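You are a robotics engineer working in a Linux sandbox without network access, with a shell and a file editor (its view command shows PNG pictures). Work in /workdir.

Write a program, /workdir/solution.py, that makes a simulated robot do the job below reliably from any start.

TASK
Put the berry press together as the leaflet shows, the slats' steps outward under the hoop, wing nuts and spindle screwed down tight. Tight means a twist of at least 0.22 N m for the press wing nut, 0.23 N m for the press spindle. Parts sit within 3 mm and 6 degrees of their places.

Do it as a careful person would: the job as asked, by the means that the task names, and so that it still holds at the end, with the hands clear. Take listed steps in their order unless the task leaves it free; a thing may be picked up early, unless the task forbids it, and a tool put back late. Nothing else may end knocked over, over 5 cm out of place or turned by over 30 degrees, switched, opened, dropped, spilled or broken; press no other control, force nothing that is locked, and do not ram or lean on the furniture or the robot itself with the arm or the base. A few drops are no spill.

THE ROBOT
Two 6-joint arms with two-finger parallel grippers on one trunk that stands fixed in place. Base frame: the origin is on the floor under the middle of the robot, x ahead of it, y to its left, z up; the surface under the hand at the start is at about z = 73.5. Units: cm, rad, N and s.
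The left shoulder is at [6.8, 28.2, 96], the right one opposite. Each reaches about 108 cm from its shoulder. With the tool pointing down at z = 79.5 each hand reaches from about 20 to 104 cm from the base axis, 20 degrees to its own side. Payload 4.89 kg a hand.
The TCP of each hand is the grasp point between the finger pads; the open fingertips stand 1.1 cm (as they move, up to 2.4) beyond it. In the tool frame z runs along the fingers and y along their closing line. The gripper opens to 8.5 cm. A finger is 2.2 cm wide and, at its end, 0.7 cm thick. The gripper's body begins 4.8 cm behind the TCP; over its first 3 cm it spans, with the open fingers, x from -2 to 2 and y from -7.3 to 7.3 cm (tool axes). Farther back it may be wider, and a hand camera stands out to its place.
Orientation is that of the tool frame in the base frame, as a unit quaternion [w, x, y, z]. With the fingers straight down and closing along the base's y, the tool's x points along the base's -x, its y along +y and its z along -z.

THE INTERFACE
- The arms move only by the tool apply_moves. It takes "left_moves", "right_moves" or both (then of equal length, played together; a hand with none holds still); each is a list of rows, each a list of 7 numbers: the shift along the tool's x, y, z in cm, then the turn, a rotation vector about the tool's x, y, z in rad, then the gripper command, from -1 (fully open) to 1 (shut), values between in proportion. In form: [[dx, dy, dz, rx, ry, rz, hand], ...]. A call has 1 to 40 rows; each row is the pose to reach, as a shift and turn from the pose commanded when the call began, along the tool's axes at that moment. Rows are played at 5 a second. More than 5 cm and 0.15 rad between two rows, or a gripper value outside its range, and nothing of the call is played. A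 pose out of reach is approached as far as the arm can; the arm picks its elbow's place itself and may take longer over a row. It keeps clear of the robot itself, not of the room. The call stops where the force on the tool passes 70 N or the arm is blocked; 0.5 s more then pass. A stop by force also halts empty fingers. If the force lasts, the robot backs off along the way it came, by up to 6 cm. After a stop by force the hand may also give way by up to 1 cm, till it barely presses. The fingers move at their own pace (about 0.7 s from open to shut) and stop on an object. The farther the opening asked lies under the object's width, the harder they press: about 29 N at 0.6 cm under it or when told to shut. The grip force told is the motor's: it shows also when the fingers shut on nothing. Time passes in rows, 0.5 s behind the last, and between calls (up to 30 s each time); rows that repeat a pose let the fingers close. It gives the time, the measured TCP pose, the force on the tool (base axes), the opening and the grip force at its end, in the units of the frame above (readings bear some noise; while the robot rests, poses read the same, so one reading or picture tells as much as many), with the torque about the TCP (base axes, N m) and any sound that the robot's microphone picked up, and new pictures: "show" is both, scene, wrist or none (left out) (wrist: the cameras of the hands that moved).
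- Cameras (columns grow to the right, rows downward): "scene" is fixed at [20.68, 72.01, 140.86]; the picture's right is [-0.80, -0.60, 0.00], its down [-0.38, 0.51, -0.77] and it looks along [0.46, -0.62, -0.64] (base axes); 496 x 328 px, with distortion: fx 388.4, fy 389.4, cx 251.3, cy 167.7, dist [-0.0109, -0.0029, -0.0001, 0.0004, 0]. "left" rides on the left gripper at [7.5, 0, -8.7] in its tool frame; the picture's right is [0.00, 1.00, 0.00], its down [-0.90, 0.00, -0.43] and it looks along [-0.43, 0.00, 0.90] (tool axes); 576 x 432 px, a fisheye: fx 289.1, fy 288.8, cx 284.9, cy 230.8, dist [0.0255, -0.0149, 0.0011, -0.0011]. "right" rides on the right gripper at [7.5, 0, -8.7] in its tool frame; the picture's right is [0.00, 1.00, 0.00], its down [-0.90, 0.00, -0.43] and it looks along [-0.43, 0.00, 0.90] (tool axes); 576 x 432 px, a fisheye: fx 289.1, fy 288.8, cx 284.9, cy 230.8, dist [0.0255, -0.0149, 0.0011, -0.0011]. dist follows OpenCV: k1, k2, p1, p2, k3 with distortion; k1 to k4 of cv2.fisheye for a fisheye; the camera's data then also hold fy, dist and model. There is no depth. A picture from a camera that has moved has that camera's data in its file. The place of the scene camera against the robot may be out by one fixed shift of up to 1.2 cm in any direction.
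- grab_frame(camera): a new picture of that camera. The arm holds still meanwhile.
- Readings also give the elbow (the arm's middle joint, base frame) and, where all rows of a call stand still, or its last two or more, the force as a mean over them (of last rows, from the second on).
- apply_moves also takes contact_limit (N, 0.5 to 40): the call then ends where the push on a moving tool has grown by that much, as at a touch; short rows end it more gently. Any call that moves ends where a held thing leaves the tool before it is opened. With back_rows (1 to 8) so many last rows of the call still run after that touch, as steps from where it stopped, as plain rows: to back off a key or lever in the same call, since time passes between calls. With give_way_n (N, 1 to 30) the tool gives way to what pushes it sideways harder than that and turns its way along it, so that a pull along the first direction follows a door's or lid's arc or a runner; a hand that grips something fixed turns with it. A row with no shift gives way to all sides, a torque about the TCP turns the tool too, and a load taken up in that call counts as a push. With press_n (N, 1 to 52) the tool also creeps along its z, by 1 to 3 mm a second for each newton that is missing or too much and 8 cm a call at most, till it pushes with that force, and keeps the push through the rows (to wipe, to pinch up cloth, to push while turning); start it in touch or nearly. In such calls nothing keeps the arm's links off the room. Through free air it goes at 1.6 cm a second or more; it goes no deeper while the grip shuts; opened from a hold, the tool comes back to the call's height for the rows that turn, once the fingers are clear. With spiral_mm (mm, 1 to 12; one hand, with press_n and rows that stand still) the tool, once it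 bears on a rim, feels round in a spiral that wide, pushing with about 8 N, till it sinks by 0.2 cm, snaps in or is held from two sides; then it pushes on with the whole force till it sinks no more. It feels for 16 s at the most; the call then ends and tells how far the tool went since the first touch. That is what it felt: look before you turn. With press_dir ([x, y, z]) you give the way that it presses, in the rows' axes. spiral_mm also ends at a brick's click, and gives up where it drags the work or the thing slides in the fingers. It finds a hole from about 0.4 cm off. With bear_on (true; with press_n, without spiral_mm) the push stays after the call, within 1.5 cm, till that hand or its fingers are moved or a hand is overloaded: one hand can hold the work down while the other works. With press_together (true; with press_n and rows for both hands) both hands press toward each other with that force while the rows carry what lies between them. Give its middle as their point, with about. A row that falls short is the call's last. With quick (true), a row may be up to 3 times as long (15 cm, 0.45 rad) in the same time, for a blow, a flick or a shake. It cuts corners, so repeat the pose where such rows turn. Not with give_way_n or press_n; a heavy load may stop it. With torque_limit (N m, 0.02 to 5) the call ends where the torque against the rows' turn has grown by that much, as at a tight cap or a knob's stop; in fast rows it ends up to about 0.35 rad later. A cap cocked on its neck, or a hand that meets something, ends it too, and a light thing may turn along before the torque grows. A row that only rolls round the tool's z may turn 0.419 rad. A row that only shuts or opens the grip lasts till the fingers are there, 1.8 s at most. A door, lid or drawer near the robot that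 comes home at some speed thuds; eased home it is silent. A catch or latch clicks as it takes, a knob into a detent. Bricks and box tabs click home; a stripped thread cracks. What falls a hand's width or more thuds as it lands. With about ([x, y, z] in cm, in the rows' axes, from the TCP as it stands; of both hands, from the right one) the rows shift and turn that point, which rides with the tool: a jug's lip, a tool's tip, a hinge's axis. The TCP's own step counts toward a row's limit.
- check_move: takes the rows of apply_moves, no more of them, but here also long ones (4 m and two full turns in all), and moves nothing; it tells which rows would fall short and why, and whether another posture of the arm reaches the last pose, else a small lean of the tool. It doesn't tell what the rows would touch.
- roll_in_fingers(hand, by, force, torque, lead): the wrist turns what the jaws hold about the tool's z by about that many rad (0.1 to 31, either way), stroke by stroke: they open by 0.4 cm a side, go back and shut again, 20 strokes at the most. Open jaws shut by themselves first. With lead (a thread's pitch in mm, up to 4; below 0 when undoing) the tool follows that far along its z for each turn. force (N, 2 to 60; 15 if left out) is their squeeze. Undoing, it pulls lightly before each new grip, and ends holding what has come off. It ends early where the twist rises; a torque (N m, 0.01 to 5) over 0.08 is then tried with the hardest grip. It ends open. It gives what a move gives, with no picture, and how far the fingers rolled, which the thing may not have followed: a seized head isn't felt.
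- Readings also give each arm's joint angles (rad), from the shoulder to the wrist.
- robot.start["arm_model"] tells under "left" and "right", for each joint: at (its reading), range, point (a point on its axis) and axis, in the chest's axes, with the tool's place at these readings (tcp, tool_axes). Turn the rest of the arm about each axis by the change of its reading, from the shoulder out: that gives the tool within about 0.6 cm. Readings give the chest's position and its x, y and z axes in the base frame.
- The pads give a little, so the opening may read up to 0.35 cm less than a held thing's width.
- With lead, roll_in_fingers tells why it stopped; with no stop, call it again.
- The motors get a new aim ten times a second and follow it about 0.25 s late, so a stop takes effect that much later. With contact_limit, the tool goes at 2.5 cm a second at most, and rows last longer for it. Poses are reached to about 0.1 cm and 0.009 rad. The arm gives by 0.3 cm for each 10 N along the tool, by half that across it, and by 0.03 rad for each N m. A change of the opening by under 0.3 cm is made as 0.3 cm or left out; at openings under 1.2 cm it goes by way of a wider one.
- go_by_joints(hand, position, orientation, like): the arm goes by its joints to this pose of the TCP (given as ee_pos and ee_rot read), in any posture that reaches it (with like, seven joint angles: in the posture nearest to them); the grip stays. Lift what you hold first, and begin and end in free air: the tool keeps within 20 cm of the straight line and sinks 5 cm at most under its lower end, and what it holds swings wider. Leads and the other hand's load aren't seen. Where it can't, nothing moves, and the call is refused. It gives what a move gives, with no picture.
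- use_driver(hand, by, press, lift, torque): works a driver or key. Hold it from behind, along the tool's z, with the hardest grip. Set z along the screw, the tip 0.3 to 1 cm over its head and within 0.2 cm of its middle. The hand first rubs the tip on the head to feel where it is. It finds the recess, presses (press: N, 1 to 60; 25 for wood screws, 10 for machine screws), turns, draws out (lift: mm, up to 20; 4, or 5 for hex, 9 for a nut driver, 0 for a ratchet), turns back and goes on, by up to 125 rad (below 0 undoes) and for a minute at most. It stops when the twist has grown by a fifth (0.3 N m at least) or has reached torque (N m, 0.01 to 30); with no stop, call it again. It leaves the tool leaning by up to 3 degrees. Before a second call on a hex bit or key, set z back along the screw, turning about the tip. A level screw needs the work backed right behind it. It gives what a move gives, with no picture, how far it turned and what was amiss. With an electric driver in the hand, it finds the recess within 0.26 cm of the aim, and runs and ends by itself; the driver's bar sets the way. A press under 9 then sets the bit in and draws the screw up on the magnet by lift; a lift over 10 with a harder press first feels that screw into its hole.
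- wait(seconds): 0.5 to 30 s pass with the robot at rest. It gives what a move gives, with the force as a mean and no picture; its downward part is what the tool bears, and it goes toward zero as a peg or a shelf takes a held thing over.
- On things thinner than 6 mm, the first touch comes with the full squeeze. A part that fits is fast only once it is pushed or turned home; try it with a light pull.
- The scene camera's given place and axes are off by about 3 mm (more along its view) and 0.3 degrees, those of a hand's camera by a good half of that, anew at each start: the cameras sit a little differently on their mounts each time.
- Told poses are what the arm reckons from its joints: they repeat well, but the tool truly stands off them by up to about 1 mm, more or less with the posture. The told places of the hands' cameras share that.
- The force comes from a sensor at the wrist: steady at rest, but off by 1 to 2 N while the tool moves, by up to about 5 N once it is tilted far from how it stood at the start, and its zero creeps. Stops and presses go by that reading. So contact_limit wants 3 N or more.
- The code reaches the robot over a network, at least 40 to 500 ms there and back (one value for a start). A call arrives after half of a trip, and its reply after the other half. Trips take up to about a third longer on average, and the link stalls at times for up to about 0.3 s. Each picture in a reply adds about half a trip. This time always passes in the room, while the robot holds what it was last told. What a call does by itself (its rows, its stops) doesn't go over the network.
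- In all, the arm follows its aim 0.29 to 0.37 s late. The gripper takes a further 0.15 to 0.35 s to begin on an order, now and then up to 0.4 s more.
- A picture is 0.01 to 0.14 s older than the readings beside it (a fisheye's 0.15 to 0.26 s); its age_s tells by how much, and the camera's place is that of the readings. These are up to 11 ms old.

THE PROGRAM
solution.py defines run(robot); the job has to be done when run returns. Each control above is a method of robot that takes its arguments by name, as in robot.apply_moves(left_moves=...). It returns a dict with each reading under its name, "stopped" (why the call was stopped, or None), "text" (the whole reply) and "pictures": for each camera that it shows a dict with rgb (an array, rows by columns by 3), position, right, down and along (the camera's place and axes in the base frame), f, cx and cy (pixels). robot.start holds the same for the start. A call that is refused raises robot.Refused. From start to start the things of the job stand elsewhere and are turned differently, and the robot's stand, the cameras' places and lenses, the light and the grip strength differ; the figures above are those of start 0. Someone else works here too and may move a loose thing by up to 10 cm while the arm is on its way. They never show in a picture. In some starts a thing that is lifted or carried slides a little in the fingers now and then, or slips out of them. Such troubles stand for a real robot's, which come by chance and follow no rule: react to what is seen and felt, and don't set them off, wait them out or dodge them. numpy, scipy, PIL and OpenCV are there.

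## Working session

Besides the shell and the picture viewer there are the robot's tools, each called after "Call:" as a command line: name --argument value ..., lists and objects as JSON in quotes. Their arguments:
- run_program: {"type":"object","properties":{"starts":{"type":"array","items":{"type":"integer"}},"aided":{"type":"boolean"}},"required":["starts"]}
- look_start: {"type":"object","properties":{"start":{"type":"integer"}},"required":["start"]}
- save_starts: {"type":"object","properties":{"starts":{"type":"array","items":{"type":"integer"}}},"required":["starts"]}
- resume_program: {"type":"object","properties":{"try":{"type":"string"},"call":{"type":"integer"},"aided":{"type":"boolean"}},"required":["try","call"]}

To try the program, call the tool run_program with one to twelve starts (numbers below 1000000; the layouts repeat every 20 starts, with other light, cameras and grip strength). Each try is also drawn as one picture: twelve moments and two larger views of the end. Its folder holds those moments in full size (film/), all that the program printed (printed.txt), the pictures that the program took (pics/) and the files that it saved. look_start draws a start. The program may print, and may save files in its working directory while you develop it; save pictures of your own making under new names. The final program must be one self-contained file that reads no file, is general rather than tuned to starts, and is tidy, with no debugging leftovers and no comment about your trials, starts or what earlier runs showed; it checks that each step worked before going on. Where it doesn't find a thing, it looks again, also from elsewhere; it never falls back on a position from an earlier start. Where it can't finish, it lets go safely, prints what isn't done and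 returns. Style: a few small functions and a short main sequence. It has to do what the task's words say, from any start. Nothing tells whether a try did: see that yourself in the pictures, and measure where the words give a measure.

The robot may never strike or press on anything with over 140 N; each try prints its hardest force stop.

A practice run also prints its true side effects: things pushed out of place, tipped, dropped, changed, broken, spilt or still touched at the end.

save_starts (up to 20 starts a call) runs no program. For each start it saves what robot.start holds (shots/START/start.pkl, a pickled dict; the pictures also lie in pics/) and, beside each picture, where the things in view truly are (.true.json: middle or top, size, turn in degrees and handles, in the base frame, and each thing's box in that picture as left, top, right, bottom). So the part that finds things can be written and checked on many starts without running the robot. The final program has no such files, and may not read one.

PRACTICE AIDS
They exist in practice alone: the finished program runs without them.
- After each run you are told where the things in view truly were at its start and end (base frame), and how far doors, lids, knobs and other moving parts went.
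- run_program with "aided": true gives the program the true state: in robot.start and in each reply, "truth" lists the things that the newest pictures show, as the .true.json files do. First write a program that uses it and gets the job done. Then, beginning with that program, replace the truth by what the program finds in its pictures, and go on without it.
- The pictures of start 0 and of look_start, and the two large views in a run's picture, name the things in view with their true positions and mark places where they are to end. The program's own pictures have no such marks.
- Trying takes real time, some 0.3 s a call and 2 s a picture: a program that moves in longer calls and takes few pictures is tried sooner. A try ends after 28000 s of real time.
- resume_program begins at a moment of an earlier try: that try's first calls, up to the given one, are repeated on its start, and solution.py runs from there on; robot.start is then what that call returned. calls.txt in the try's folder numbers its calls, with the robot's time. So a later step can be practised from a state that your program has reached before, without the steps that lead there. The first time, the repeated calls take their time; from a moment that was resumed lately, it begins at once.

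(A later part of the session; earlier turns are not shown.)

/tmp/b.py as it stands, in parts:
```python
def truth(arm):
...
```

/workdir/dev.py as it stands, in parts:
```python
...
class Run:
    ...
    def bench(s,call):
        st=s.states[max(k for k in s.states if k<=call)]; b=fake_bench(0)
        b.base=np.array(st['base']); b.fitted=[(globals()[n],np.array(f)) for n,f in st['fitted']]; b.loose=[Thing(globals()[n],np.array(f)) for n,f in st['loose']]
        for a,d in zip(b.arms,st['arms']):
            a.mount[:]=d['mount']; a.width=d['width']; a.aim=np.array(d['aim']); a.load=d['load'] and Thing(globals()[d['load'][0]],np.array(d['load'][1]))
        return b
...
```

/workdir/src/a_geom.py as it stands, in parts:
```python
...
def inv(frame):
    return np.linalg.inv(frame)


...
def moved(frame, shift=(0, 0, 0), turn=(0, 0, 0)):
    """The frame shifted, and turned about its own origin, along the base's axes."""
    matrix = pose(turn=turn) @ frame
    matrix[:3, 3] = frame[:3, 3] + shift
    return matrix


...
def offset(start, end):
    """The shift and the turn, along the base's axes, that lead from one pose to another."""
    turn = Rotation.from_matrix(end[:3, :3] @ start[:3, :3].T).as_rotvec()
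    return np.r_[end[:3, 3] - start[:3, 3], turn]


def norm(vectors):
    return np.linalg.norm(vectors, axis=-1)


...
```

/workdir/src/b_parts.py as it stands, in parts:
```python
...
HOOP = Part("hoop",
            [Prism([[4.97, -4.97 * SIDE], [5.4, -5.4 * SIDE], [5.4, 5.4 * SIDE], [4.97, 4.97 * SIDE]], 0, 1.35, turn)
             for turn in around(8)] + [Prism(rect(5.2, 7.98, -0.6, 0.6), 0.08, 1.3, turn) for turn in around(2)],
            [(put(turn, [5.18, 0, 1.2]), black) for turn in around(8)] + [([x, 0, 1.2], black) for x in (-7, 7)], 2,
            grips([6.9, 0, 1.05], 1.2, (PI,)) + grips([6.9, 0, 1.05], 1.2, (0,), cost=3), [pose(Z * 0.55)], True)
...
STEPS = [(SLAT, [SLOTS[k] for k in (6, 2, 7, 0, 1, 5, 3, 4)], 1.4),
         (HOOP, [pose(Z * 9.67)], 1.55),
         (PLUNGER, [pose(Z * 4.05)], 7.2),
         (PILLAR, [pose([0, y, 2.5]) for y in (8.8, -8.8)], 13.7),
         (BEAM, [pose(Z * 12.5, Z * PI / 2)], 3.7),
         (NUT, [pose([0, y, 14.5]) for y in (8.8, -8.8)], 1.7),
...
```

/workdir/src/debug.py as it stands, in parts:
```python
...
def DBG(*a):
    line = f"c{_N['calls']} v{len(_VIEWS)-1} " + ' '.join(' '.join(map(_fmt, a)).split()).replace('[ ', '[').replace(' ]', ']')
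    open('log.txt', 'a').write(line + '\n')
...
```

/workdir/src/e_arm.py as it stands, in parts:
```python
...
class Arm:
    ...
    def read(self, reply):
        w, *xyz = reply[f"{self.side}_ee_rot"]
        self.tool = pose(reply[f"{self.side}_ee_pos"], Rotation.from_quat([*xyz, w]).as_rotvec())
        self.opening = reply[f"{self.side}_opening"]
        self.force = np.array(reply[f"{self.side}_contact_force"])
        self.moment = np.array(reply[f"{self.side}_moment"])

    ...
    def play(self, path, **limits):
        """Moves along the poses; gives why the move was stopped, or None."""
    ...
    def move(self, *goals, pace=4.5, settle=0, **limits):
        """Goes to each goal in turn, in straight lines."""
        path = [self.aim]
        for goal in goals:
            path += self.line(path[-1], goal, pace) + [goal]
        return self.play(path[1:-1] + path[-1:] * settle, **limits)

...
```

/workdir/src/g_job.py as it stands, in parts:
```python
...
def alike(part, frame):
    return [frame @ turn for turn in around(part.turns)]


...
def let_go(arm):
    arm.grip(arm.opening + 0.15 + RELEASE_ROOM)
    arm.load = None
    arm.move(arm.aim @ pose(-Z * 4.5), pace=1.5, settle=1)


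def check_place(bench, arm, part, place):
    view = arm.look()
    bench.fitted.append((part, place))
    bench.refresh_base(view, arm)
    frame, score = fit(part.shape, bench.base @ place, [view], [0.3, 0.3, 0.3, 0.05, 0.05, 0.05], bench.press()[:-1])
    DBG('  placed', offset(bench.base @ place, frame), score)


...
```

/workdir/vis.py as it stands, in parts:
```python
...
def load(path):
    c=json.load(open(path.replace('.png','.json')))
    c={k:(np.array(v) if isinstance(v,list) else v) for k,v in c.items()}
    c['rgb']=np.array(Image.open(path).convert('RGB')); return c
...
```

```bash
cd /workdir && cat src/g_job.py src/debug.py build.py resume.py
```

```text
# ---------------------------------------------------------------- picking and placing

PICK_ROOM, RELEASE_ROOM = 1.8, 0.7


def alike(part, frame):
    return [frame @ turn for turn in around(part.turns)]


def best_of(options):
    return min(options, key=lambda option: option[0], default=(np.inf, None))


def plan_carry(bench, things, holds, targets):
    """The easiest way to bring one of the things to one of the target poses:
    (cost, arm, thing, the tool's pose on the thing, its width there)."""
    options, part = [], things[0].part
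    for arm in bench.arms:
        for hold, width, cost in sorted(holds, key=lambda entry: entry[2]):
            load = Thing(part, inv(hold))
            picks = [(bench.pose_cost(arm, frame @ hold, width + PICK_ROOM, load, bench.bodies(thing))
                      - 0.01 * norm(frame[:3, 3] - bench.base[:3, 3]), thing, inv(thing.frame) @ frame)
                     for thing in things for frame in alike(part, thing.frame) if cost < best_of(options)[0] + 0.5]
            pick_cost, *choice = best_of(picks)
            if cost + pick_cost < best_of(options)[0]:
                cost += pick_cost + best_target(bench, arm, load, width, targets)[0]
                options.append((cost, arm, *choice, hold, width))
    return best_of(options)


def best_target(bench, arm, load, width, targets):
    return best_of((bench.pose_cost(arm, target @ inv(load.frame), width + RELEASE_ROOM, load, bench.press()), target)
                   for target in targets)


def pick(bench, arm, thing, turn, hold, width):
    """Looks at the thing from close by, grips it and lifts it."""
    part, frame = thing.part, thing.frame @ turn
    rise = Z * (put(frame, part.shape.points)[:, 2].max() + 1.5 - put(frame @ hold, FINGERTIPS)[:, 2].min())
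    arm.width = width + PICK_ROOM
    bench.travel(arm, moved(frame @ hold, rise))
    thing.frame, score = locate(part, frame, [arm.look()], bench.bodies(thing), retries=2)
    DBG('pick', part.name, arm.side, thing.frame, offset(frame, thing.frame), score)
    if score < SURE:
        bench.loose.remove(thing)
        raise Trouble(f"the {part.name} is not where it was")
    if norm(offset(frame, thing.frame)[3:]) > 0.5 and part.turns < 4:
        raise Trouble(f"the {part.name} lies another way")
    tool = thing.frame @ hold
    arm.move(moved(tool, rise - Z))
    arm.move(tool, pace=0.4, contact_limit=6)
    short = offset(tool, arm.tool)[2]
    if short < 0.5:
        arm.grip(0)
    DBG('  gripped', offset(tool, arm.tool), arm.opening, arm.force)
    if short >= 0.5 or abs(arm.opening + 0.1 - width) > 0.4:
        arm.grip(width + PICK_ROOM)
        bench.loose.remove(thing)
        raise Trouble(f"the fingers missed the {part.name}")
    bench.loose.remove(thing)
    arm.load = Thing(part, inv(moved(tool, Z * short)) @ thing.frame)
    arm.move(moved(arm.aim, Z * 3.5), pace=1, settle=1)
    measure_load(bench, arm, arm.look())


def measure_load(bench, arm, view):
    """Measures how the held part sits between the pads."""
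    part = arm.load.part
    (frame, score), (slipped, better) = (
        fit(part.shape, view.tool @ arm.load.frame, [view], slack, bench.bodies(), view.tool @ pose(Z * 1.5), retries=3)
        for slack in ([0.03, 0.03, 0.03, 0.003, 0.002, 0.003], [0.5, 0.03, 0.25, 0.01, 0.15, 0.01]))
    DBG('  slip?', offset(arm.load.frame, inv(view.tool) @ slipped), better)
    if better > score + 0.08:
        frame, score = slipped, better
    DBG('  held', offset(arm.load.frame, inv(view.tool) @ frame), score, arm.opening)
    if score < 0.3 or arm.opening < 0.3:
        raise Trouble(f"the {part.name} is not in the fingers")
    arm.load.frame = inv(view.tool) @ frame


def line_up(bench, arm, place):
    """Brings the held part to a pose on the base, by sight."""
    bench.travel(arm, bench.base @ place @ inv(arm.load.frame))
    for _ in range(4):
        view = arm.look()
        measure_load(bench, arm, view)
        bench.refresh_base(view, arm)
        miss = offset(arm.tool @ arm.load.frame, bench.base @ place)
        DBG('  miss', miss, 'lag', offset(arm.aim, arm.tool))
        goal = bench.base @ place @ inv(arm.load.frame)
        if norm(miss[:3]) < 0.15 and norm(miss[3:]) < 0.02:
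            return goal
        arm.move(moved(goal, Z * 0.8), goal, settle=1)
    return goal


def lower(arm, seat, height, force):
    """Lets the load down to a height over its seat, slowly at the end; gives the height it got to."""
    goal = moved(seat, Z * height)
    near = moved(goal, Z * min(1.2, offset(goal, arm.aim)[2]))
    arm.play(arm.line(arm.aim, near, 0.45) + arm.line(near, goal, 0.13), contact_limit=force)
    DBG('  lowered', offset(seat @ arm.load.frame, arm.tool @ arm.load.frame), arm.force, arm.moment)
    return offset(seat, arm.tool)[2]


def enter(bench, arm, place, depth):
    """Starts the held part into its place; where it lands on the rim, it tries close beside.
    Gives the tool's pose with the part seated."""
    hover = line_up(bench, arm, moved(place, Z * (depth + 0.8)))
    sidesteps = [np.zeros(3)] + [put(turn, Y * r) for r, n in ((0.1, 4), (0.19, 8), (0.28, 8)) for turn in around(n)]
    for sidestep in sidesteps:
        seat = moved(hover, (bench.base @ place)[:3, :3] @ sidestep - Z * (depth + 0.8))
        arm.move(moved(seat, Z * (depth + 0.6)))
        if lower(arm, seat, depth - 0.6, 4) < depth - 0.42:
            return seat
    raise Trouble(f"the {arm.load.part.name} does not go into its place")


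def insert(bench, arm, place, depth):
    seat = enter(bench, arm, place, depth)
    if not any(lower(arm, seat, -0.35, force) < 0.2 for force in (8, 10, 12)):
        raise Trouble(f"the {arm.load.part.name} does not go all the way down")


def let_go(arm):
    arm.grip(arm.opening + 0.15 + RELEASE_ROOM)
    arm.load = None
    arm.move(arm.aim @ pose(-Z * 4.5), pace=1.5, settle=1)


def check_place(bench, arm, part, place):
    view = arm.look()
    bench.fitted.append((part, place))
    bench.refresh_base(view, arm)
    frame, score = fit(part.shape, bench.base @ place, [view], [0.3, 0.3, 0.3, 0.05, 0.05, 0.05], bench.press()[:-1])
    DBG('  placed', offset(bench.base @ place, frame), score)


# ---------------------------------------------------------------- screwing

TIGHT = 0.34


def tighten(arm, axis, idle):
    """Turns on in small steps; tells whether the twist has reached the aim."""
    while arm.roll(arm.aim) > -2.85:
        arm.twist(axis, 0.05)
        twist = arm.moment[2] - idle
        DBG('  twist', twist, arm.roll(arm.tool), arm.opening)
        if twist > TIGHT:
            return True
    return False


def regrip(arm, part, axis, height):
    """Opens wide, takes the wrist half a turn back, and grips the part on its thread again."""
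    hold, width, _ = part.holds[0]
    arm.grip(2 * norm(part.shape.points[:, :2]).max() + 1.1)
    arm.load, arm.aim = None, arm.tool
    arm.move(arm.rolled(axis + Z * (height + hold[2, 3]), -Z, arm.roll(arm.aim)))
    arm.twist(axis, -PI)
    idle = arm.force, arm.moment[2]
    arm.grip(0)
    if abs(arm.opening + 0.1 - width) > 0.4:
        raise Trouble(f"the fingers missed the {part.name}")
    return idle


def screw_down(bench, arm, place, depth):
    """Sets the held part on its thread and turns it, half a turn at a time, till it is tight."""
    part, axis = arm.load.part, (bench.base @ place)[:3, 3]
    wound = arm.rolled(axis, -Z, 2.7) @ arm.load.frame
    seat = enter(bench, arm, pose(place[:3, 3], Z * (yaw_of(wound) - yaw_of(bench.base))), depth)
    idle_force, idle_twist, axis = arm.force, arm.moment[2], (seat @ arm.load.frame)[:3, 3]
    lower(arm, seat, 0, 4)
    arm.twist(axis, arm.roll(arm.aim) + PI / 2, pace=0.145, press_n=4, torque_limit=0.15)
    height = offset(seat, arm.tool)[2]
    for _ in range(int(2 * height / part.lead) + 8):
        DBG('  stroke', height, arm.tool[2, 3] - seat[2, 3], arm.force - idle_force, arm.moment, arm.opening)
        axis = axis + (arm.force - idle_force) * [0.007, 0.007, 0]
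        idle_force, idle_twist = regrip(arm, part, axis, height)
        height = max(0.1, height - part.lead / 2)
        pace = 0.4 if height > 0.22 + part.lead / 2 else 0.145
        stop = arm.twist(axis, arm.roll(arm.aim) + PI / 2, part.lead / 2, pace, torque_limit=0.12)
        if stop and tighten(arm, axis, idle_twist):
            return pose(place[:3, 3], Z * (yaw_of(arm.tool) - yaw_of(bench.base)))
    raise Trouble(f"the {part.name} does not get tight")


# ---------------------------------------------------------------- the job

def set_down(bench, arm, target):
    """Stands the held part at a stopover: on the mat, or the spindle loosely in the beam."""
    seat = target @ inv(arm.load.frame)
    if target[2, 3] > bench.base[2, 3] + 10:
        seat = enter(bench, arm, inv(bench.base) @ target, 2.8)
    else:
        bench.travel(arm, moved(seat, Z * 1.5))
    lower(arm, seat, -2, 3)
    bench.loose.append(Thing(arm.load.part, arm.tool @ arm.load.frame))
    let_go(arm)


def stopovers(bench, part):
    if part is SPINDLE:
        return [bench.base @ pose(Z * 12.5) @ turn for turn in around(16)]
    return [bench.base @ pose([-15, y, 0]) @ turn for y in (-8, 8) for turn in around(8)]


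def fetch(bench, part, place):
    """Gets a part into a hand that can fit it, if need be by way of a stopover; gives that arm."""
    for _ in range(3):
        things = [thing for thing in bench.loose if thing.part is part]
        if not things:
            raise Trouble(f"no {part.name} was found")
        targets = [bench.base @ place @ turn for turn in around(4 if part.lead else part.turns)]
        cost, arm, *choice = plan_carry(bench, things, part.holds, targets)
        DBG('PLAN', part.name, cost, arm and arm.side, *choice[2:])
        if cost < 8:
            pick(bench, arm, *choice)
            return arm
        cost, arm, *choice = plan_carry(bench, things, [*part.holds, *part.spare_holds], stopovers(bench, part))
        DBG('RELAY', part.name, cost, arm and arm.side, *choice[2:])
        if cost > 30:
            break
        pick(bench, arm, *choice)
        set_down(bench, arm, best_target(bench, arm, arm.load, arm.opening, stopovers(bench, part))[1])
    raise Trouble(f"no hand gets at the {part.name}")


def fit_part(bench, part, place, depth):
    arm = fetch(bench, part, place)
    if part.lead:
        place = screw_down(bench, arm, place, depth)
    else:
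        place = inv(bench.base) @ best_target(bench, arm, arm.load, arm.opening, alike(part, bench.base @ place))[1]
        insert(bench, arm, place, depth)
    let_go(arm)
    check_place(bench, arm, part, place)


def run(robot):
    bench = Bench(robot)
    bench.find_base()
    for arm in bench.arms:
        bench.calibrate(arm)
    bench.survey({part: len(places) for part, places, _ in STEPS} | {CUP: 1})
    for part, places, depth in STEPS:
        for place in places:
            fit_part(bench, part, place, depth)


import pickle, time, traceback
np.set_printoptions(precision=2, suppress=True, linewidth=220)
_LOG, _VIEWS, _STATES, _N = [], [], {}, {'calls': 0, 't': 0, 'truth': None, 'bench': None}
def _fmt(x):
    if isinstance(x, np.ndarray) and x.shape == (4, 4):
        return f"{x[:3,3].round(2)}r{np.degrees(Rotation.from_matrix(x[:3,:3]).as_euler('ZYX')).round(1)}"
    if isinstance(x, np.ndarray) and x.shape == (6,): return f"{x[:3].round(2)}d{np.degrees(x[3:]).round(1)}"
    if isinstance(x, (float, np.floating)): return f"{x:.2f}"
    return str(x)
def DBG(*a):
    line = f"c{_N['calls']} v{len(_VIEWS)-1} " + ' '.join(' '.join(map(_fmt, a)).split()).replace('[ ', '[').replace(' ]', ']')
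    open('log.txt', 'a').write(line + '\n')
def _state(b):
    names = {v: k for k, v in globals().items() if isinstance(v, Part)}
    return dict(base=b.base.tolist(), fitted=[(names[p], f.tolist()) for p, f in b.fitted], loose=[(names[t.part], t.frame.tolist()) for t in b.loose],
                arms=[dict(mount=a.mount.tolist(), width=a.width, aim=a.aim.tolist(), load=a.load and (names[a.load.part], a.load.frame.tolist())) for a in b.arms])
def _restore(b, s):
    b.base = np.array(s['base']); b.fitted = [(globals()[n], np.array(f)) for n, f in s['fitted']]
    b.loose = [Thing(globals()[n], np.array(f)) for n, f in s['loose']]
    for a, d in zip(b.arms, s['arms']):
        a.mount[:] = d['mount']; a.width = d['width']; a.aim = np.array(d['aim'])
        a.load = d['load'] and Thing(globals()[d['load'][0]], np.array(d['load'][1]))
class _Spy:
    def __init__(s, robot): s._r = robot; s.start = robot.start; s.Refused = robot.Refused
    def __getattr__(s, name):
        def call(**kw):
            b = _N['bench']
            if b is not None and getattr(b, 'base', None) is not None: _STATES[_N['calls']] = _state(b)
            r = getattr(s._r, name)(**kw)
            _N['calls'] += 1
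            if r.get('truth'): _N['truth'] = r['truth']
            if name != 'grab_frame':
                extra = [l for l in r['text'].splitlines() if not l.startswith(('t:', 'left_', 'right_', 'chest', 'left joints', 'right joints')) and 'changed by as much as was asked' not in l]
                if extra: DBG('TEXT', extra)
                side = 'left' if 'left_moves' in kw or kw.get('hand') == 'left' else 'right'
                open('calls_log.txt', 'a').write(f"c{_N['calls']} t{r.get('t')} {name} {side} n{len(kw.get(side+'_moves', []))} { {k: v for k, v in kw.items() if 'moves' not in k} } p{r.get(side+'_ee_pos')} q{r.get(side+'_joint angles', [0])[-1]} f{r.get(side+'_contact_force')} m{r.get(side+'_moment')} o{r.get(side+'_opening')} g{r.get(side+'_finger_force')} {(r.get('stopped') or '')[:70]}\n")
            return r
        return call
_look = Arm.look
def _look2(self):
    v = _look(self)
    _VIEWS.append(dict(side=self.side, told=v.told, tool=v.tool, opening=self.opening, mount=self.mount, call=_N['calls']))
    return v
Arm.look = _look2
_init = Bench.__init__
def _init2(self, robot): _N['bench'] = self; _init(self, robot)
Bench.__init__ = _init2
_main = run
def run(robot):
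    t = time.time(); c = time.process_time()
    try: _main(_Spy(robot))
    except Exception: DBG('CRASH', traceback.format_exc()); raise
    finally:
        DBG('END real', time.time() - t, 'cpu', time.process_time() - c)
        if _N['bench'] is not None and getattr(_N['bench'], 'base', None) is not None: _STATES[_N['calls']] = _state(_N['bench'])
        pickle.dump(dict(views=_VIEWS, states=_STATES), open('dbg.pkl', 'wb'))
import sys,glob
mode=sys.argv[1]
s=''.join(open(f).read() for f in sorted(glob.glob('/workdir/src/[a-z]_*.py')))
if mode=='final':
    s=''.join(l for l in s.splitlines(True) if not l.strip().startswith('DBG(')).rstrip()+'\n'
else:
    s+=open('/workdir/src/debug.py').read()
    for f in sys.argv[2:]: s+=open(f).read()
compile(s,'solution.py','exec')
open('/workdir/solution.py','w').write(s); print(len(s.splitlines()),'lines')
"""python3 resume.py TRY CALL body.py : builds a dev solution that restores the bench state and runs body (def main(bench))"""
import sys,pickle,subprocess
d,call,body=sys.argv[1],int(sys.argv[2]),sys.argv[3]
S=pickle.load(open(f'/workdir/runs/{d}/dbg.pkl','rb'))['states']
st=S[max(k for k in S if k<=call)]
open('/tmp/_x.py','w').write(f"\n_ST={st!r}\n"+open(body).read()+f"\ndef _main(robot):\n    _N['calls']={call}\n    bench=Bench(robot); _restore(bench,_ST); main(bench)\n")
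subprocess.run(['python3','/workdir/build.py','dev','/tmp/_x.py'])
```

```bash
cd /workdir && cat src/c_vision.py src/d_find.py dev.py ed.py /tmp/lib_t2.py
```

```text
# ---------------------------------------------------------------- seeing

GRAIN = 7.0


class View:
    """A picture of a hand camera, with the camera's pose and the hand that blocks part of it."""

    def __init__(self, picture, tool, opening, mount):
        self.rgb = cv2.GaussianBlur(picture["rgb"].astype(np.float32), (0, 0), 0.6)
        self.focal = np.array([picture["f"], picture["fy"]])
        self.centre = np.array([picture["cx"], picture["cy"]])
        self.dist = np.r_[1, picture["dist"]][::-1]
        self.told = pose(picture["position"])
        axes = np.array([picture["right"], picture["down"], picture["along"]]).T
        self.told[:3, :3] = Rotation.from_matrix(axes).as_matrix()
        self.tool, self.hand, self.mount = tool, hand_shape(opening), mount

    @property
    def camera(self):
        return self.told @ pose(self.mount[:3], self.mount[3:])

    def pixels(self, points):
        local = put(inv(self.camera), points)
        angle = np.arctan2(norm(local[..., :2]), local[..., 2])
        radius = angle * np.polyval(self.dist, np.minimum(angle, 1.4) ** 2)
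        return unit(local[..., :2]) * radius[..., None] * self.focal + self.centre

    def colours(self, pixels):
        pixels = np.ascontiguousarray(pixels, np.float32)
        flat = cv2.remap(self.rgb, pixels.reshape(len(pixels), -1, 2), None, cv2.INTER_LINEAR)
        return flat.reshape(*pixels.shape[:-1], 3)

    def shows(self, points, blockers=()):
        pixels = self.pixels(points)
        seen = np.all((pixels > 4) & (pixels < np.array(self.rgb.shape[1::-1]) - 5), 1)
        seen &= norm((pixels - self.centre) / self.focal) < 1.04
        for shape, frame in [(self.hand, self.tool), *blockers]:
            seen[seen] = ~shape.hides(frame, self.camera[:3, 3], points[seen])
        return seen

    def match(self, shape, frame, reach, blockers=()):
        """For each visible edge sample: its place, its normal in the picture, and the distance
        (pixels) and the weight of the likeliest edge along that normal."""
        points, directions = shape.edges(frame, self.camera[:3, 3])
        seen = self.shows(points, blockers)
        points, directions = points[seen], directions[seen]
        if not len(points):
            return points, np.zeros((0, 2)), np.zeros(0), np.zeros(0)
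        pixels = self.pixels(points)
        along = unit(self.pixels(points + 0.01 * directions) - pixels)
        normals = along[:, ::-1] * [1, -1]
        steps = np.arange(-reach - 1.5, reach + 1.6, 0.5)
        line = pixels[:, None] + steps[:, None] * normals[:, None]
        profile = sum(self.colours(line + k * along[:, None]) for k in (-1.2, 0, 1.2)) / 3
        slope = norm(profile[:, 3:] - profile[:, :-3]) / 1.5
        steps = (steps[3:] + steps[:-3])[1:-1] / 2
        before, here, after = slope[:, :-2], slope[:, 1:-1], slope[:, 2:]
        peaks = np.where((here >= before) & (here > after), here, 0)
        best = np.arange(len(points)), np.argmax(peaks * np.exp(-(steps / reach) ** 2), 1)
        bend = np.minimum(before[best] - 2 * here[best] + after[best], -1e-6)
        shift = np.clip(0.25 * (before[best] - after[best]) / bend, -0.25, 0.25)
        trust = peaks[best] ** 2 / (peaks[best] ** 2 + GRAIN ** 2)
        return points, normals, steps[best[1]] + shift, trust * norm(directions) / norm(directions).mean()


def edge_equations(view, shape, frame, pivot, reach, blockers=()):
    """How the edges' misses change as the body moves about the pivot, and as the camera moves."""
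    points, normals, misses, weights = view.match(shape, frame, reach, blockers)
    pixels, columns = view.pixels(points), []
    rates = np.stack([np.sum((view.pixels(points + 0.01 * axis) - pixels) * normals, 1) / 0.01
                      for axis in (X, Y, Z)], 1)
    for axes, sign in ((pivot, 1), (view.camera, -1)):
        columns += [sign * rates @ axes[:3, :3], sign * np.cross(points - axes[:3, 3], rates) @ axes[:3, :3]]
    return np.hstack(columns), misses, weights


def robust_step(equations, state, slack, reach):
    """A least-squares step that ignores stray edges; also gives the share of edges that agree."""
    rows, misses, weights = (np.concatenate(column) for column in zip(*equations))
    rows, step, stiffness = rows[:, :len(state)], np.zeros(len(state)), np.diag(4 / np.square(slack))
    for scale in (reach, reach / 2, reach / 3, reach / 4):
        weighted = rows.T * weights / (1 + ((misses - rows @ step) / scale) ** 2) ** 2
        step = np.linalg.solve(weighted @ rows + stiffness, weighted @ misses - stiffness @ state)
    agreeing = weights * np.exp(-((misses - rows @ step) / 1.2) ** 2)
    return state + step, agreeing.sum() / (len(agreeing) + 5)


def fit(shape, guess, views, slack, blockers=(), pivot=None, retries=0):
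    """Moves a model from the guess onto its edges in the views; gives the pose and a score.
    slack tells how far it may be shifted along, and turned about, each axis of the pivot.
    Retries start anew from poses round the best one so far."""
    if pivot is None:
        pivot = pose(put(guess, shape.heart))

    def placed(state):
        return pivot @ pose(state[:3], state[3:]) @ inv(pivot) @ guess

    def settle(state):
        for reach in (6, 4, 3, 2, 2):
            equations = [edge_equations(view, shape, placed(state), pivot @ pose(state[:3]), reach, blockers)
                         for view in views]
            state, score = robust_step(equations, state, slack, reach)
        return state, score

    state, score = settle(np.zeros(6))
    hops = [hop for hop, room in zip(np.diag([0.45] * 3 + [0.14] * 3), slack) if room > hop.sum() / 2]
    for _ in range(retries if hops else 0):
        other, better = max((settle(state + sign * hop) for hop in hops for sign in (1, -1)), key=lambda s: s[1])
        if better < score + 0.02:
            break
        state, score = other, better
    return placed(state), score


def fit_mount(views, guess):
    """Finds how the camera sits on the hand, from views of the base and of the open finger pads."""
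    pads = Shape(*[Prism(rect(-1.12, 1.12, 4.25, 4.915), tip_reach(8.5) - 3.75, tip_reach(8.5), turn, 0.1)
                   for turn in around(2)])
    frame, state = guess, np.r_[np.zeros(6), views[0].mount]
    for reach in (10, 8, 6, 4, 3, 2, 2):
        equations = [edge_equations(view, BASE.shape, frame, frame, reach) for view in views]
        for view in views if reach < 6 else ():
            rows, misses, weights = edge_equations(view, pads, view.tool, view.tool, 2 * reach)
            equations.append((rows * np.repeat([0, 1], 6), misses, weights / 4))
        state, score = robust_step(equations, state, [2, 2, 2, 1e-4, 1e-4, 0.3] + [0.3] * 3 + [0.005] * 3, reach)
        frame, views[0].mount[:] = guess @ pose(state[:3], state[3:6]), state[6:]
    return frame, score


CELL = 0.2


def top_map(view, corner, size, z):
    """The view laid out on a level plane: colours, edge directions (as doubled angles), visibility."""
    x, y = np.mgrid[:size[0], :size[1]] * CELL
    points = np.stack([x + corner[0], y + corner[1], np.full(size, z)], -1)
    rgb = view.colours(view.pixels(points))
    coarse = points[::4, ::4]
    seen = view.shows(coarse.reshape(-1, 3)).reshape(coarse.shape[:2]).astype(np.float32)
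    dx, dy = np.gradient(rgb, axis=(0, 1))
    lines = np.stack([(dy * dy - dx * dx).sum(-1), -2 * (dx * dy).sum(-1)], -1)
    lines = cv2.GaussianBlur(lines / (norm(lines)[..., None] + 14 ** 2), (0, 0), 0.7)
    return rgb, lines.astype(np.float32), cv2.resize(seen, size[::-1])


def gathered(image, points, weights):
    """At each cell, the weighted mean of the image over a pattern of points round that cell."""
    cells = np.round(points[:, :2] / CELL).astype(int)
    half = np.abs(cells).max(0)
    kernel = np.zeros(2 * half + 1, np.float32)
    np.add.at(kernel, tuple((cells + half).T), weights)
    return cv2.filter2D(image, -1, kernel, borderType=cv2.BORDER_CONSTANT)


def is_apart(part, frame, others):
    """Whether the part could lie there without being inside one of the other bodies."""
    return (gap_to(others, put(frame, [part.shape.heart])) > 0.3
            and gap_to(others, put(frame, part.shape.points[::9])) > -0.6)


def likely_poses(part, rest, views, middle, extent, others):
    """Where, within the extent round the middle, the part's outline from above and its colours show best."""
    corner, size = middle[:2] - extent, tuple(int(2 * e / CELL) for e in extent)
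    points, directions = part.shape.edges(rest, np.array([0.01, 0.02, 500]))
    spots = put(rest, [spot for spot, _ in part.spots])
    heights = np.r_[points[:, 2], spots[:, 2]]
    layers = np.round((heights - heights.max()) / 0.9)
    lines, paints = {}, {}
    for layer in set(layers):
        maps = [top_map(view, corner, size, middle[2] + heights[layers == layer].mean()) for view in views]
        cover = np.maximum(sum(seen for _, _, seen in maps), 1)
        lines[layer] = sum(found * (seen / cover)[..., None] for _, found, seen in maps)
        for colour in {colour for _, colour in part.spots}:
            paints[layer, colour] = sum(colour(rgb) * seen for rgb, _, seen in maps) / cover
    best, best_yaw = np.zeros(size, np.float32), np.zeros(size)
    turns = part.turns if lean_of(rest) < 0.1 else 1
    for yaw in np.arange(0, 2 * PI / turns, min(0.26, 1.0 / norm(points[:, :2]).max())):
        turn, outline, paint = pose(turn=Z * yaw), 0, 0
        doubled = (put(turn, directions) @ [1, 1j, 0]) ** 2 / norm(directions) / norm(directions).sum()
        for layer in set(layers[:len(points)]):
            chosen = layers[:len(points)] == layer
            for k, weights in enumerate((doubled.real, doubled.imag)):
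                outline += gathered(lines[layer][..., k], put(turn, points[chosen]), weights[chosen])
        for spot, layer, (_, colour) in zip(put(turn, spots), layers[len(points):], part.spots):
            paint += np.roll(paints[layer, colour], -np.round(spot[:2] / CELL).astype(int), (0, 1))
        score = outline * (paint / len(spots)) ** 2
        best_yaw[score > best] = yaw
        best = np.maximum(best, score)
    peaks = np.argwhere((best == cv2.dilate(best, np.ones((5, 5)))) & (best > 0.03))
    frames = [pose([*(corner + peak * CELL), middle[2]], Z * best_yaw[tuple(peak)]) @ rest
              for peak in peaks[np.argsort(-best[tuple(peaks.T)])[:150]]]
    return [frame for frame in frames if is_apart(part, frame, others)]


def colour_share(part, frame, views, blockers=()):
    """The share of the part's visible spots that have their colour."""
    spots, shares = put(frame, [spot for spot, _ in part.spots]), []
    for view in views:
        found = zip(part.spots, view.colours(view.pixels(spots)), view.shows(spots, blockers))
        shares += [colour(rgb) for (_, colour), rgb, seen in found if seen]
    return np.mean(shares) if shares else 0.0


def locate(part, guess, views, blockers=(), retries=0):
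    """The part's pose near a guess, and a score from its edges and colours. A slat is tried both ways round."""
    frame, score = max((fit(part.shape, guess @ turn, views, part.slack, blockers, retries=retries)
                        for turn in around(2 if part is SLAT else 1)), key=lambda entry: entry[1])
    return frame, score * colour_share(part, frame, views, blockers)


def detect(part, views, middle, extent, count=1, others=()):
    """Up to count places, clear of the other bodies, where the part shows near the middle (a point
    on the mat); as (pose, score), the best first."""
    guesses = [guess for rest in part.rests
               for guess in likely_poses(part, rest, views, middle, extent, others)[:2 + 4 * count]]
    found = sorted((locate(part, guess, views, others) for guess in guesses), key=lambda entry: -entry[1])
    kept, heart = [], part.shape.heart
    for frame, _ in found:
        if len(kept) <= count and all(norm(put(frame, heart) - put(other, heart)) > 2.2 for other, _ in kept):
            kept.append(locate(part, frame, views, others, retries=3))
    return sorted(kept, key=lambda entry: -entry[1])


import glob,os,sys,json,pickle,time
from vis import load,mont,plane,grid
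for f in sorted(glob.glob('/workdir/src/[a-z]_*.py')): exec(compile(open(f).read(),f,'exec'))
np.set_printoptions(precision=3,suppress=True,linewidth=200)
CAM={'left':[7.45,0.025,-8.79],'right':[7.53,-0.16,-8.655]}
def mkview(path,opening=8.5,mount=None):
    c=load(path); side='left' if 'left' in os.path.basename(path) else 'right'
    v=View(c,np.eye(4),opening,np.zeros(6) if mount is None else mount)
    M=pose(CAM[side]); M[:3,:3]=np.array([[0,1,0],[-0.9029,0,-0.4299],[-0.4299,0,0.9029]]).T
    v.tool=v.told@inv(M); v.raw=c; return v
def overlay(v,items,blockers=(),size=500,margin=12,draw=True):
    pts=[]
    for sh,fr in items:
        p,_=sh.edges(fr,v.camera[:3,3]); pts.append(v.pixels(p[v.shows(p,blockers)]))
    px=np.vstack(pts)
    if not len(px): return np.zeros((size,size,3),np.uint8)
    c=(px.min(0)+px.max(0))/2; s=size/((px.max(0)-px.min(0)).max()+2*margin)
    im=cv2.warpAffine(np.clip(v.rgb,0,255).astype(np.uint8),np.array([[-s,0,size/2+s*c[0]],[0,-s,size/2+s*c[1]]]),(size,size),flags=cv2.INTER_CUBIC)
    if draw:
        for q in (c-px)*s+size/2: cv2.circle(im,(int(q[0]*16),int(q[1]*16)),14,(0,255,60),-1,cv2.LINE_AA,4)
    return im
def measure(make,par,frame,views,slack,free=None,blockers=(),calibrate=False,reaches=(4,3,2,2,2,1.5,1.5)):
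    """fit shape parameters together with the pose"""
    par=dict(par); free=free or list(par); guess=frame
    for reach in reaches:
        sh=make(**par); A=[];B=[];W=[]
        dS=[]
        for k in free:
            for e in (1e-4,-1e-4):
                s2=make(**{**par,k:par[k]+e}).samples
                if len(s2)==len(sh.samples): dS.append((s2[:,0]-sh.samples[:,0])/e); break
        from scipy.spatial import cKDTree
        tree=cKDTree(sh.samples[:,0])
        for v in views:
            rows,m,w=edge_equations(v,sh,frame,pose(frame[:3,3]),reach,blockers)
            idx=tree.query(put(inv(frame),v.match(sh,frame,reach,blockers)[0]))[1]
            A.append(np.c_[rows,np.stack([np.sum(rows[:,:3]*(d[idx]@frame[:3,:3].T),1) for d in dS],1)]);B.append(m);W.append(w)
        A=np.vstack(A);B=np.concatenate(B);W=np.concatenate(W)
        K=np.diag(np.r_[slack,np.array([.3]*3+[.006]*3)*(1 if calibrate else 1e-4),[0.3]*len(free)]**-2.)
        gone=np.r_[offset(guess,frame),views[0].mount*calibrate,np.zeros(len(free))];x=np.zeros(len(K))
        for sc in (reach,reach/2,reach/3,reach/4):
            Wt=A.T*W/(1+((B-A@x)/sc)**2)**2; x=np.linalg.solve(Wt@A+K,Wt@B-K@gone)
        frame=moved(frame,x[:3],x[3:6]); views[0].mount+=x[6:12]*calibrate
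        for k,d in zip(free,x[12:]): par[k]+=d
    print({k:round(float(v),3) for k,v in par.items()},show(frame),'mount',views[0].mount)
    return par,frame
def show(f): return f"{f[:3,3].round(2)} rot {np.degrees(Rotation.from_matrix(f[:3,:3]).as_euler('ZYX')).round(1)}"
def DBG(*a): print(*[show(x) if isinstance(x,np.ndarray) and x.shape==(4,4) else x for x in a])
class Run:
    """a dev try: views and states by index"""
    def __init__(s,d):
        s.d=d; D=pickle.load(open(glob.glob(d+'/**/dbg.pkl',recursive=True)[0],'rb')); s.views,s.states=D['views'],D['states']
        s.files=[f for f in sorted(glob.glob(d+'/pics/*.png'),key=lambda f:int(os.path.basename(f).split('_')[0])) if 'scene' not in f][-len(s.views):]
    def view(s,i):
        m=s.views[i]; c=load(s.files[i]); assert np.allclose(c['position'],m['told'][:3,3],atol=.02)
        v=View(c,m['tool'],m['opening'],m['mount']); v.raw=c; return v
    def bench(s,call):
        st=s.states[max(k for k in s.states if k<=call)]; b=fake_bench(0)
        b.base=np.array(st['base']); b.fitted=[(globals()[n],np.array(f)) for n,f in st['fitted']]; b.loose=[Thing(globals()[n],np.array(f)) for n,f in st['loose']]
        for a,d in zip(b.arms,st['arms']):
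            a.mount[:]=d['mount']; a.width=d['width']; a.aim=np.array(d['aim']); a.load=d['load'] and Thing(globals()[d['load'][0]],np.array(d['load'][1]))
        return b
def fake_bench(i):
    class R: start=pickle.load(open(f'/workdir/shots/{i}/start.pkl','rb'))
    return Bench(R)
def sub(f,a,b):
    f='/workdir/src/'+f; s=open(f).read(); assert s.count(a)==1,(f,s.count(a),a); open(f,'w').write(s.replace(a,b))
def truth(arm):
    arm.look(); T=_N['truth']; T=T if isinstance(T,list) else T.get('things',T)
    b=[t for t in T if 'base' in t['name']][0]; a=np.radians(b['yaw']+90)
    o=np.array(b['centre'])+[1.1*np.cos(a),1.1*np.sin(a),0]; out=[]; h=''
    for t in T:
        d=np.array(t['centre'])-o
        if 'hoop' in t['name']: h=f"hoop {d[0]:.1f} {d[1]:.1f} z{t['foot_top_z']} t{t['tilt']} y{t['yaw']}"
        if 'slat' in t['name']: out.append((round(np.arctan2(d[1],d[0])/PI*4)%8,round(float(norm(d[:2])-4.65),1),t['tilt']))
    return h+' | '+' '.join(f"{k}:{r}/{t}" for k,r,t in sorted(out) if t)
```

```bash
cd /workdir && cat /tmp/b.py; ls runs; cat runs/023_start1/log.txt | cut -c1-260 | head -60; ls runs/023_start1 runs/023_start1/pics
```

```text
def truth(arm):
    arm.look(); T=_N['truth']; T=T if isinstance(T,list) else T.get('things',T)
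    b=[t for t in T if 'base' in t['name']][0]; a=np.radians(b['yaw']+90)
    o=np.array(b['centre'])+[1.1*np.cos(a),1.1*np.sin(a),0]; out=[]; h=''
    for t in T:
        d=np.array(t['centre'])-o
        if 'hoop' in t['name']: h=f"hoop {d[0]:.1f} {d[1]:.1f} z{t['foot_top_z']} t{t['tilt']} y{t['yaw']}"
        if 'slat' in t['name']: out.append((round(np.arctan2(d[1],d[0])/PI*4)%8,round(float(norm(d[:2])-4.65),1),t['tilt']))
    return h+' | '+' '.join(f"{k}:{r}/{t}" for k,r,t in sorted(out) if t)
def main(bench):
    arm=bench.arms[0]; place=STEPS[1][1][0]
    place=min(alike(HOOP,place),key=lambda p:norm(offset(bench.base@p,arm.tool@arm.load.frame)))
    seat0=bench.base@place@inv(arm.load.frame)
    for err in ([0,0,0],[0.1,0,0],[0,0.12,0],[-0.15,-0.1,0],[0,0,0]):
        seat=moved(seat0,err)
        arm.move(moved(seat,Z*2),pace=0.4); DBG('up',truth(arm))
        for h0,h1 in ((1.3,0.85),(0.85,0.4)):
            st=arm.play([moved(seat,[0.2*np.cos(k*PI/4),0.2*np.sin(k*PI/4),h]) for k,h in enumerate(np.linspace(h0,h1,24))]+[moved(seat,Z*h1)]*3,contact_limit=4)
            DBG(err,h1,bool(st),offset(seat,arm.tool),arm.force,arm.moment,truth(arm))
    arm.move(moved(seat,Z*0.25)); DBG(truth(arm))
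    let_go(arm); DBG(truth(arm)); check_place(bench,arm,HOOP,place)
002_start0
003_start0
004_start1
004_start13
004_start14
004_start19
004_start4
004_start8
005_start0
006_start0
007_start0
008_start0
009_start0
010_start0
011_start0
012_start0
013_start0
014_start0
015_start0
016_start0
017_start0
018_start0
019_start0
020_start0
021_start1
021_start2
021_start3
021_start4
021_start5
021_start6
022_start1
023_start1
c175 v0 up hoop 0.1 0.0 z[85.7, 87.4] t1 y-90.0 |
c177 v1 [0, 0, 0] 0.85 False [0. -0.05 0.86]d[0. 0.2 -0.2] [-0.3 0.1 0.7] [-0.16 -0.13 0.04] hoop 0.0 0.0 z[84.6, 86.3] t1 y-90.0 |
c179 v2 [0, 0, 0] 0.40 True [-0.08 0.01 0.86]d[0.2 0.1 -0.3] [1.5 1.5 1.2] [-0.01 -0.16 -0.01] hoop 0.0 0.1 z[84.6, 86.3] t1 y-90.0 |
c181 v3 up hoop 0.0 -0.1 z[85.6, 87.2] t1 y-90.0 | 6:0.1/1
c183 v4 [0.1, 0, 0] 0.85 True [-0.2 -0.06 0.9]d[-0.1 0.1 0.1] [0.2 0.2 0.4] [-0.03 -0.06 0.] hoop -0.1 -0.1 z[84.6, 86.2] t1 y-90.0 | 1:-0.1/1
c185 v5 [0.1, 0, 0] 0.40 True [-0.11 0.05 0.87]d[-0.1 0.2 0.6] [-0.5 -1.8 1.7] [-0.1 -0.07 0.06] hoop 0.0 0.0 z[84.6, 86.3] t1 y-89.0 | 1:-0.1/1
c187 v6 up hoop 0.0 0.3 z[85.6, 87.0] t0 y-90.0 |
c189 v7 [0, 0.12, 0] 0.85 True [0.09 0.08 0.88]d[-0.1 -0. -0.7] [-0.4 0.4 1.1] [-0.13 -0.15 -0.01] hoop 0.1 0.3 z[84.6, 86.2] t1 y-91.0 | 5:-0.1/2 6:-0.2/3 7:-0.1/1
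c191 v8 [0, 0.12, 0] 0.40 True [0.15 -0.08 0.72]d[0.1 0.2 -0.1] [-0.6 0. 0.1] [-0.12 -0.03 0.01] hoop 0.2 0.1 z[84.4, 86.2] t1 y-90.0 | 5:-0.1/1 6:0.1/1
c193 v9 up hoop 0.1 0.0 z[85.6, 87.2] t0 y-90.0 |
c195 v10 [-0.15, -0.1, 0] 0.85 False [0.15 0.05 0.83]d[0. -0.6 0.] [-0.8 0.4 -0.4] [-0.2 -0.15 0.] hoop 0.1 0.0 z[84.5, 86.1] t1 y-90.0 |
c197 v11 [-0.15, -0.1, 0] 0.40 True [0.12 0.02 0.76]d[0.4 -0.5 -0.2] [-1.2 2.1 0.7] [0.02 -0.1 -0.12] hoop 0.0 0.0 z[84.5, 86.0] t0 y-90.0 |
c199 v12 up hoop 0.0 -0.2 z[85.6, 87.2] t1 y-90.0 | 6:0.2/1
c201 v13 [0, 0, 0] 0.85 True [-0.04 -0.04 0.99]d[-0.4 -0.1 0.3] [0.2 -0.6 0.4] [-0.19 -0.14 0.03] hoop 0.0 -0.1 z[84.7, 86.2] t0 y-89.0 |
c203 v14 [0, 0, 0] 0.40 True [0.02 0.1 0.85]d[-0.2 0.5 0.4] [-1. 1.3 -0.9] [0. -0.02 -0.03] hoop 0.0 0.0 z[84.6, 86.2] t1 y-89.0 | 7:0.0/1
c205 v15 hoop 0.0 0.0 z[84.2, 86.2] t2 y-90.0 |
c208 v16 hoop -0.9 0.5 z[82.8, 86.5] t7 y-90.0 | 0:-0.3/7 1:-0.3/4 6:-0.2/4 7:-0.4/8
c209 v17 base [-0.01 -0.05 0.]d[-0. -0. -0.] 0.64
c209 v17 placed [0.06 -0.04 -0.23]d[-0.7 0.9 -0.1] 0.31
c209 v17 END real 114.36 cpu 0.46
runs/023_start1:
calls.txt
calls_log.txt
dbg.pkl
film
film.png
log.txt
pics
printed.txt
solution.py

runs/023_start1/pics:
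205_left.json
205_left.png
207_left.json
207_left.png
209_left.json
209_left.png
211_left.json
211_left.png
213_left.json
213_left.png
215_left.json
215_left.png
217_left.json
217_left.png
219_left.json
219_left.png
222_left.json
222_left.png
224_left.json
224_left.png
226_left.json
226_left.png
228_left.json
228_left.png
230_left.json
230_left.png
232_left.json
232_left.png
234_left.json
234_left.png
236_left.json
236_left.png
239_left.json
239_left.png
242_left.json
242_left.png
243_left.json
243_left.png
```

```bash
cd /workdir && cat > /tmp/t.py <<'E'
exec(open('dev.py').read())
import cv2
ims=[]
for n in ('205','207','239','243'):
    im=cv2.imread(f'runs/023_start1/pics/{n}_left.png')
    ims.append(cv2.resize(im[20:330,100:480],None,fx=1.9,fy=1.9,interpolation=cv2.INTER_CUBIC))
cv2.imwrite('/tmp/m.png',np.vstack([np.hstack(ims[:2]),np.hstack(ims[2:])]))
E
python3 - < /tmp/t.py; ls runs/021_start5 runs/021_start5/film
```

```text
runs/021_start5:
calls.txt
calls_log.txt
dbg.pkl
film
film.png
log.txt
pics
printed.txt
solution.py

runs/021_start5/film:
00_0s.png
01_35s.png
02_110s.png
03_145s.png
04_207s.png
05_263s.png
06_370s.png
07_468s.png
08_641s.png
09_794s.png
10_1029s.png
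11_1100s.png
```

View /tmp/m.png

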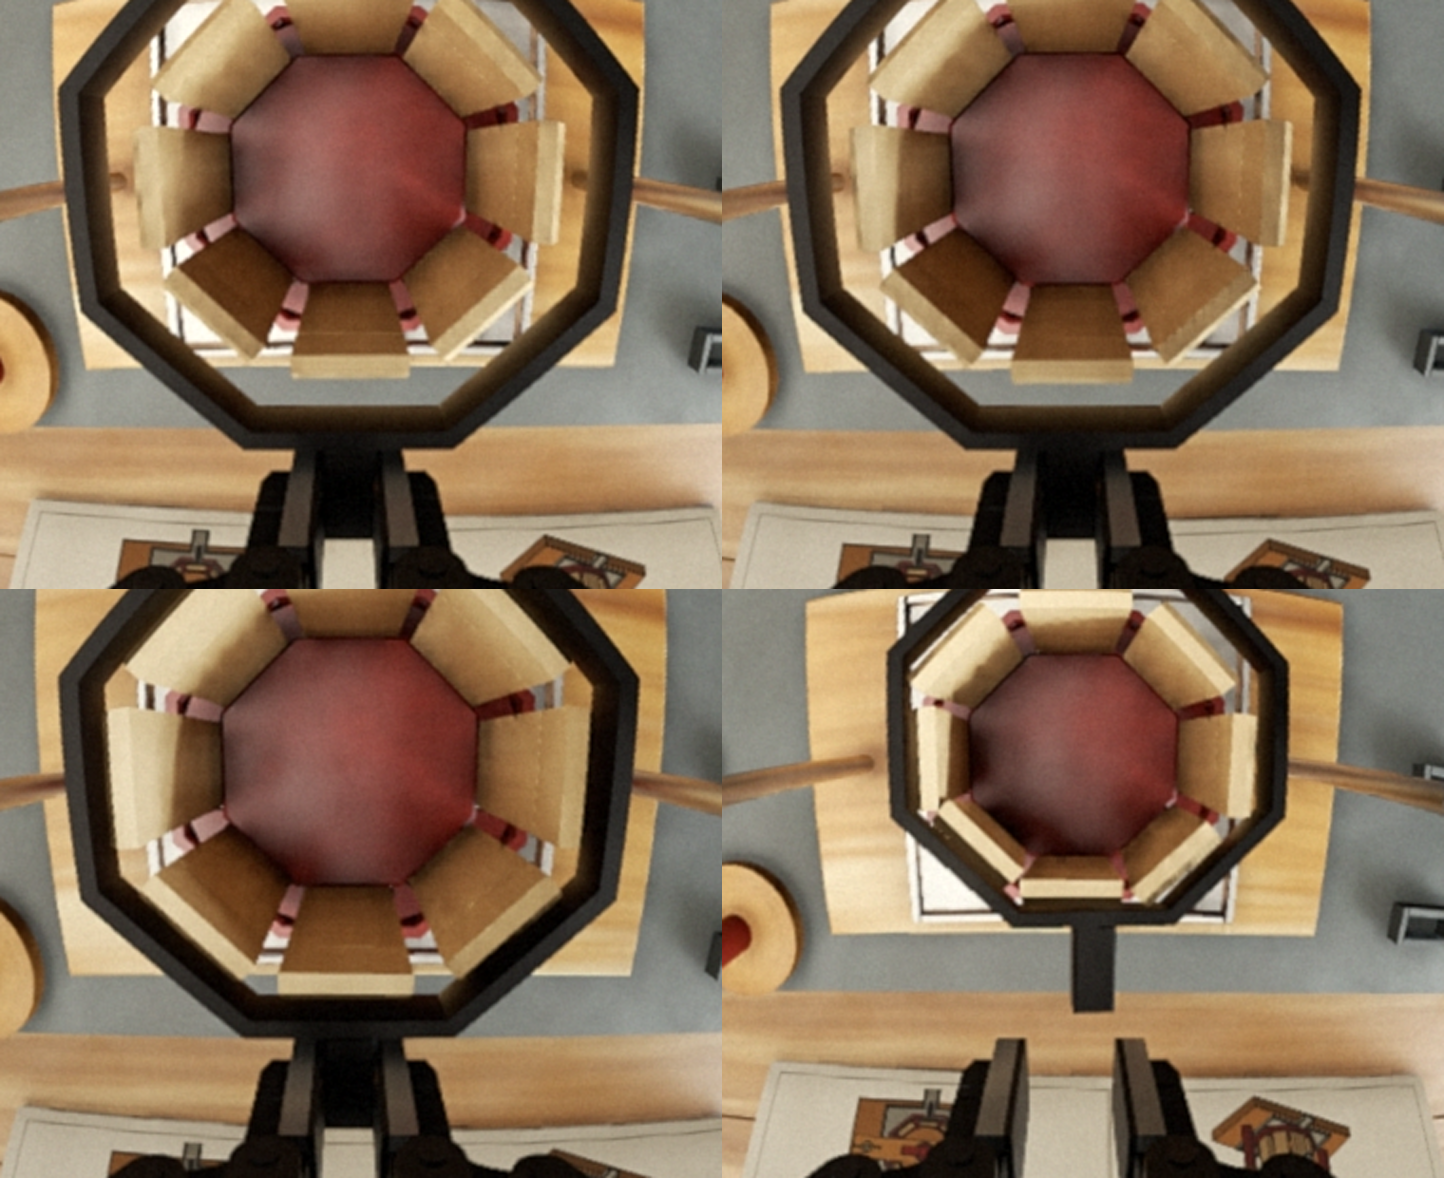

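```bash
cd /workdir && cat /tmp/lib_t2.py > /tmp/b.py && cat >> /tmp/b.py <<'E'
def main(bench):
    arm=bench.arms[0]; place=STEPS[1][1][0]
    place=min(alike(HOOP,place),key=lambda p:norm(offset(bench.base@p,arm.tool@arm.load.frame)))
    seat=bench.base@place@inv(arm.load.frame)
    DBG('seat',seat,'base',bench.base,'load',arm.load.frame)
    arm.move(moved(seat,Z*2),pace=0.4,settle=4); f0,m0=arm.force,arm.moment
    DBG(f0,m0)
    for h in (1.5,1.3,1.1,1.0,0.95,0.9,0.85,0.8,0.75,0.7,0.65,0.6):
        arm.move(moved(seat,Z*h),pace=0.05); arm.play([arm.aim]*3)
        F,M=arm.force-f0,arm.moment-m0
        DBG(h,offset(seat,arm.tool),F,M,'at',arm.tool[:2,3]-bench.base[:2,3]+np.array([-M[1],M[0]])*100/(F[2]+1e-6))
    DBG(truth(arm))
    arm.move(moved(seat,Z*2),pace=0.4,settle=1)
    arm.move(moved(seat,Z*0.92),pace=0.1,settle=3); DBG(arm.force-f0,truth(arm))
    let_go(arm); DBG(truth(arm)); check_place(bench,arm,HOOP,place)
E
python3 resume.py 021_start1 173 /tmp/b.py
```

```text
1084 lines
```

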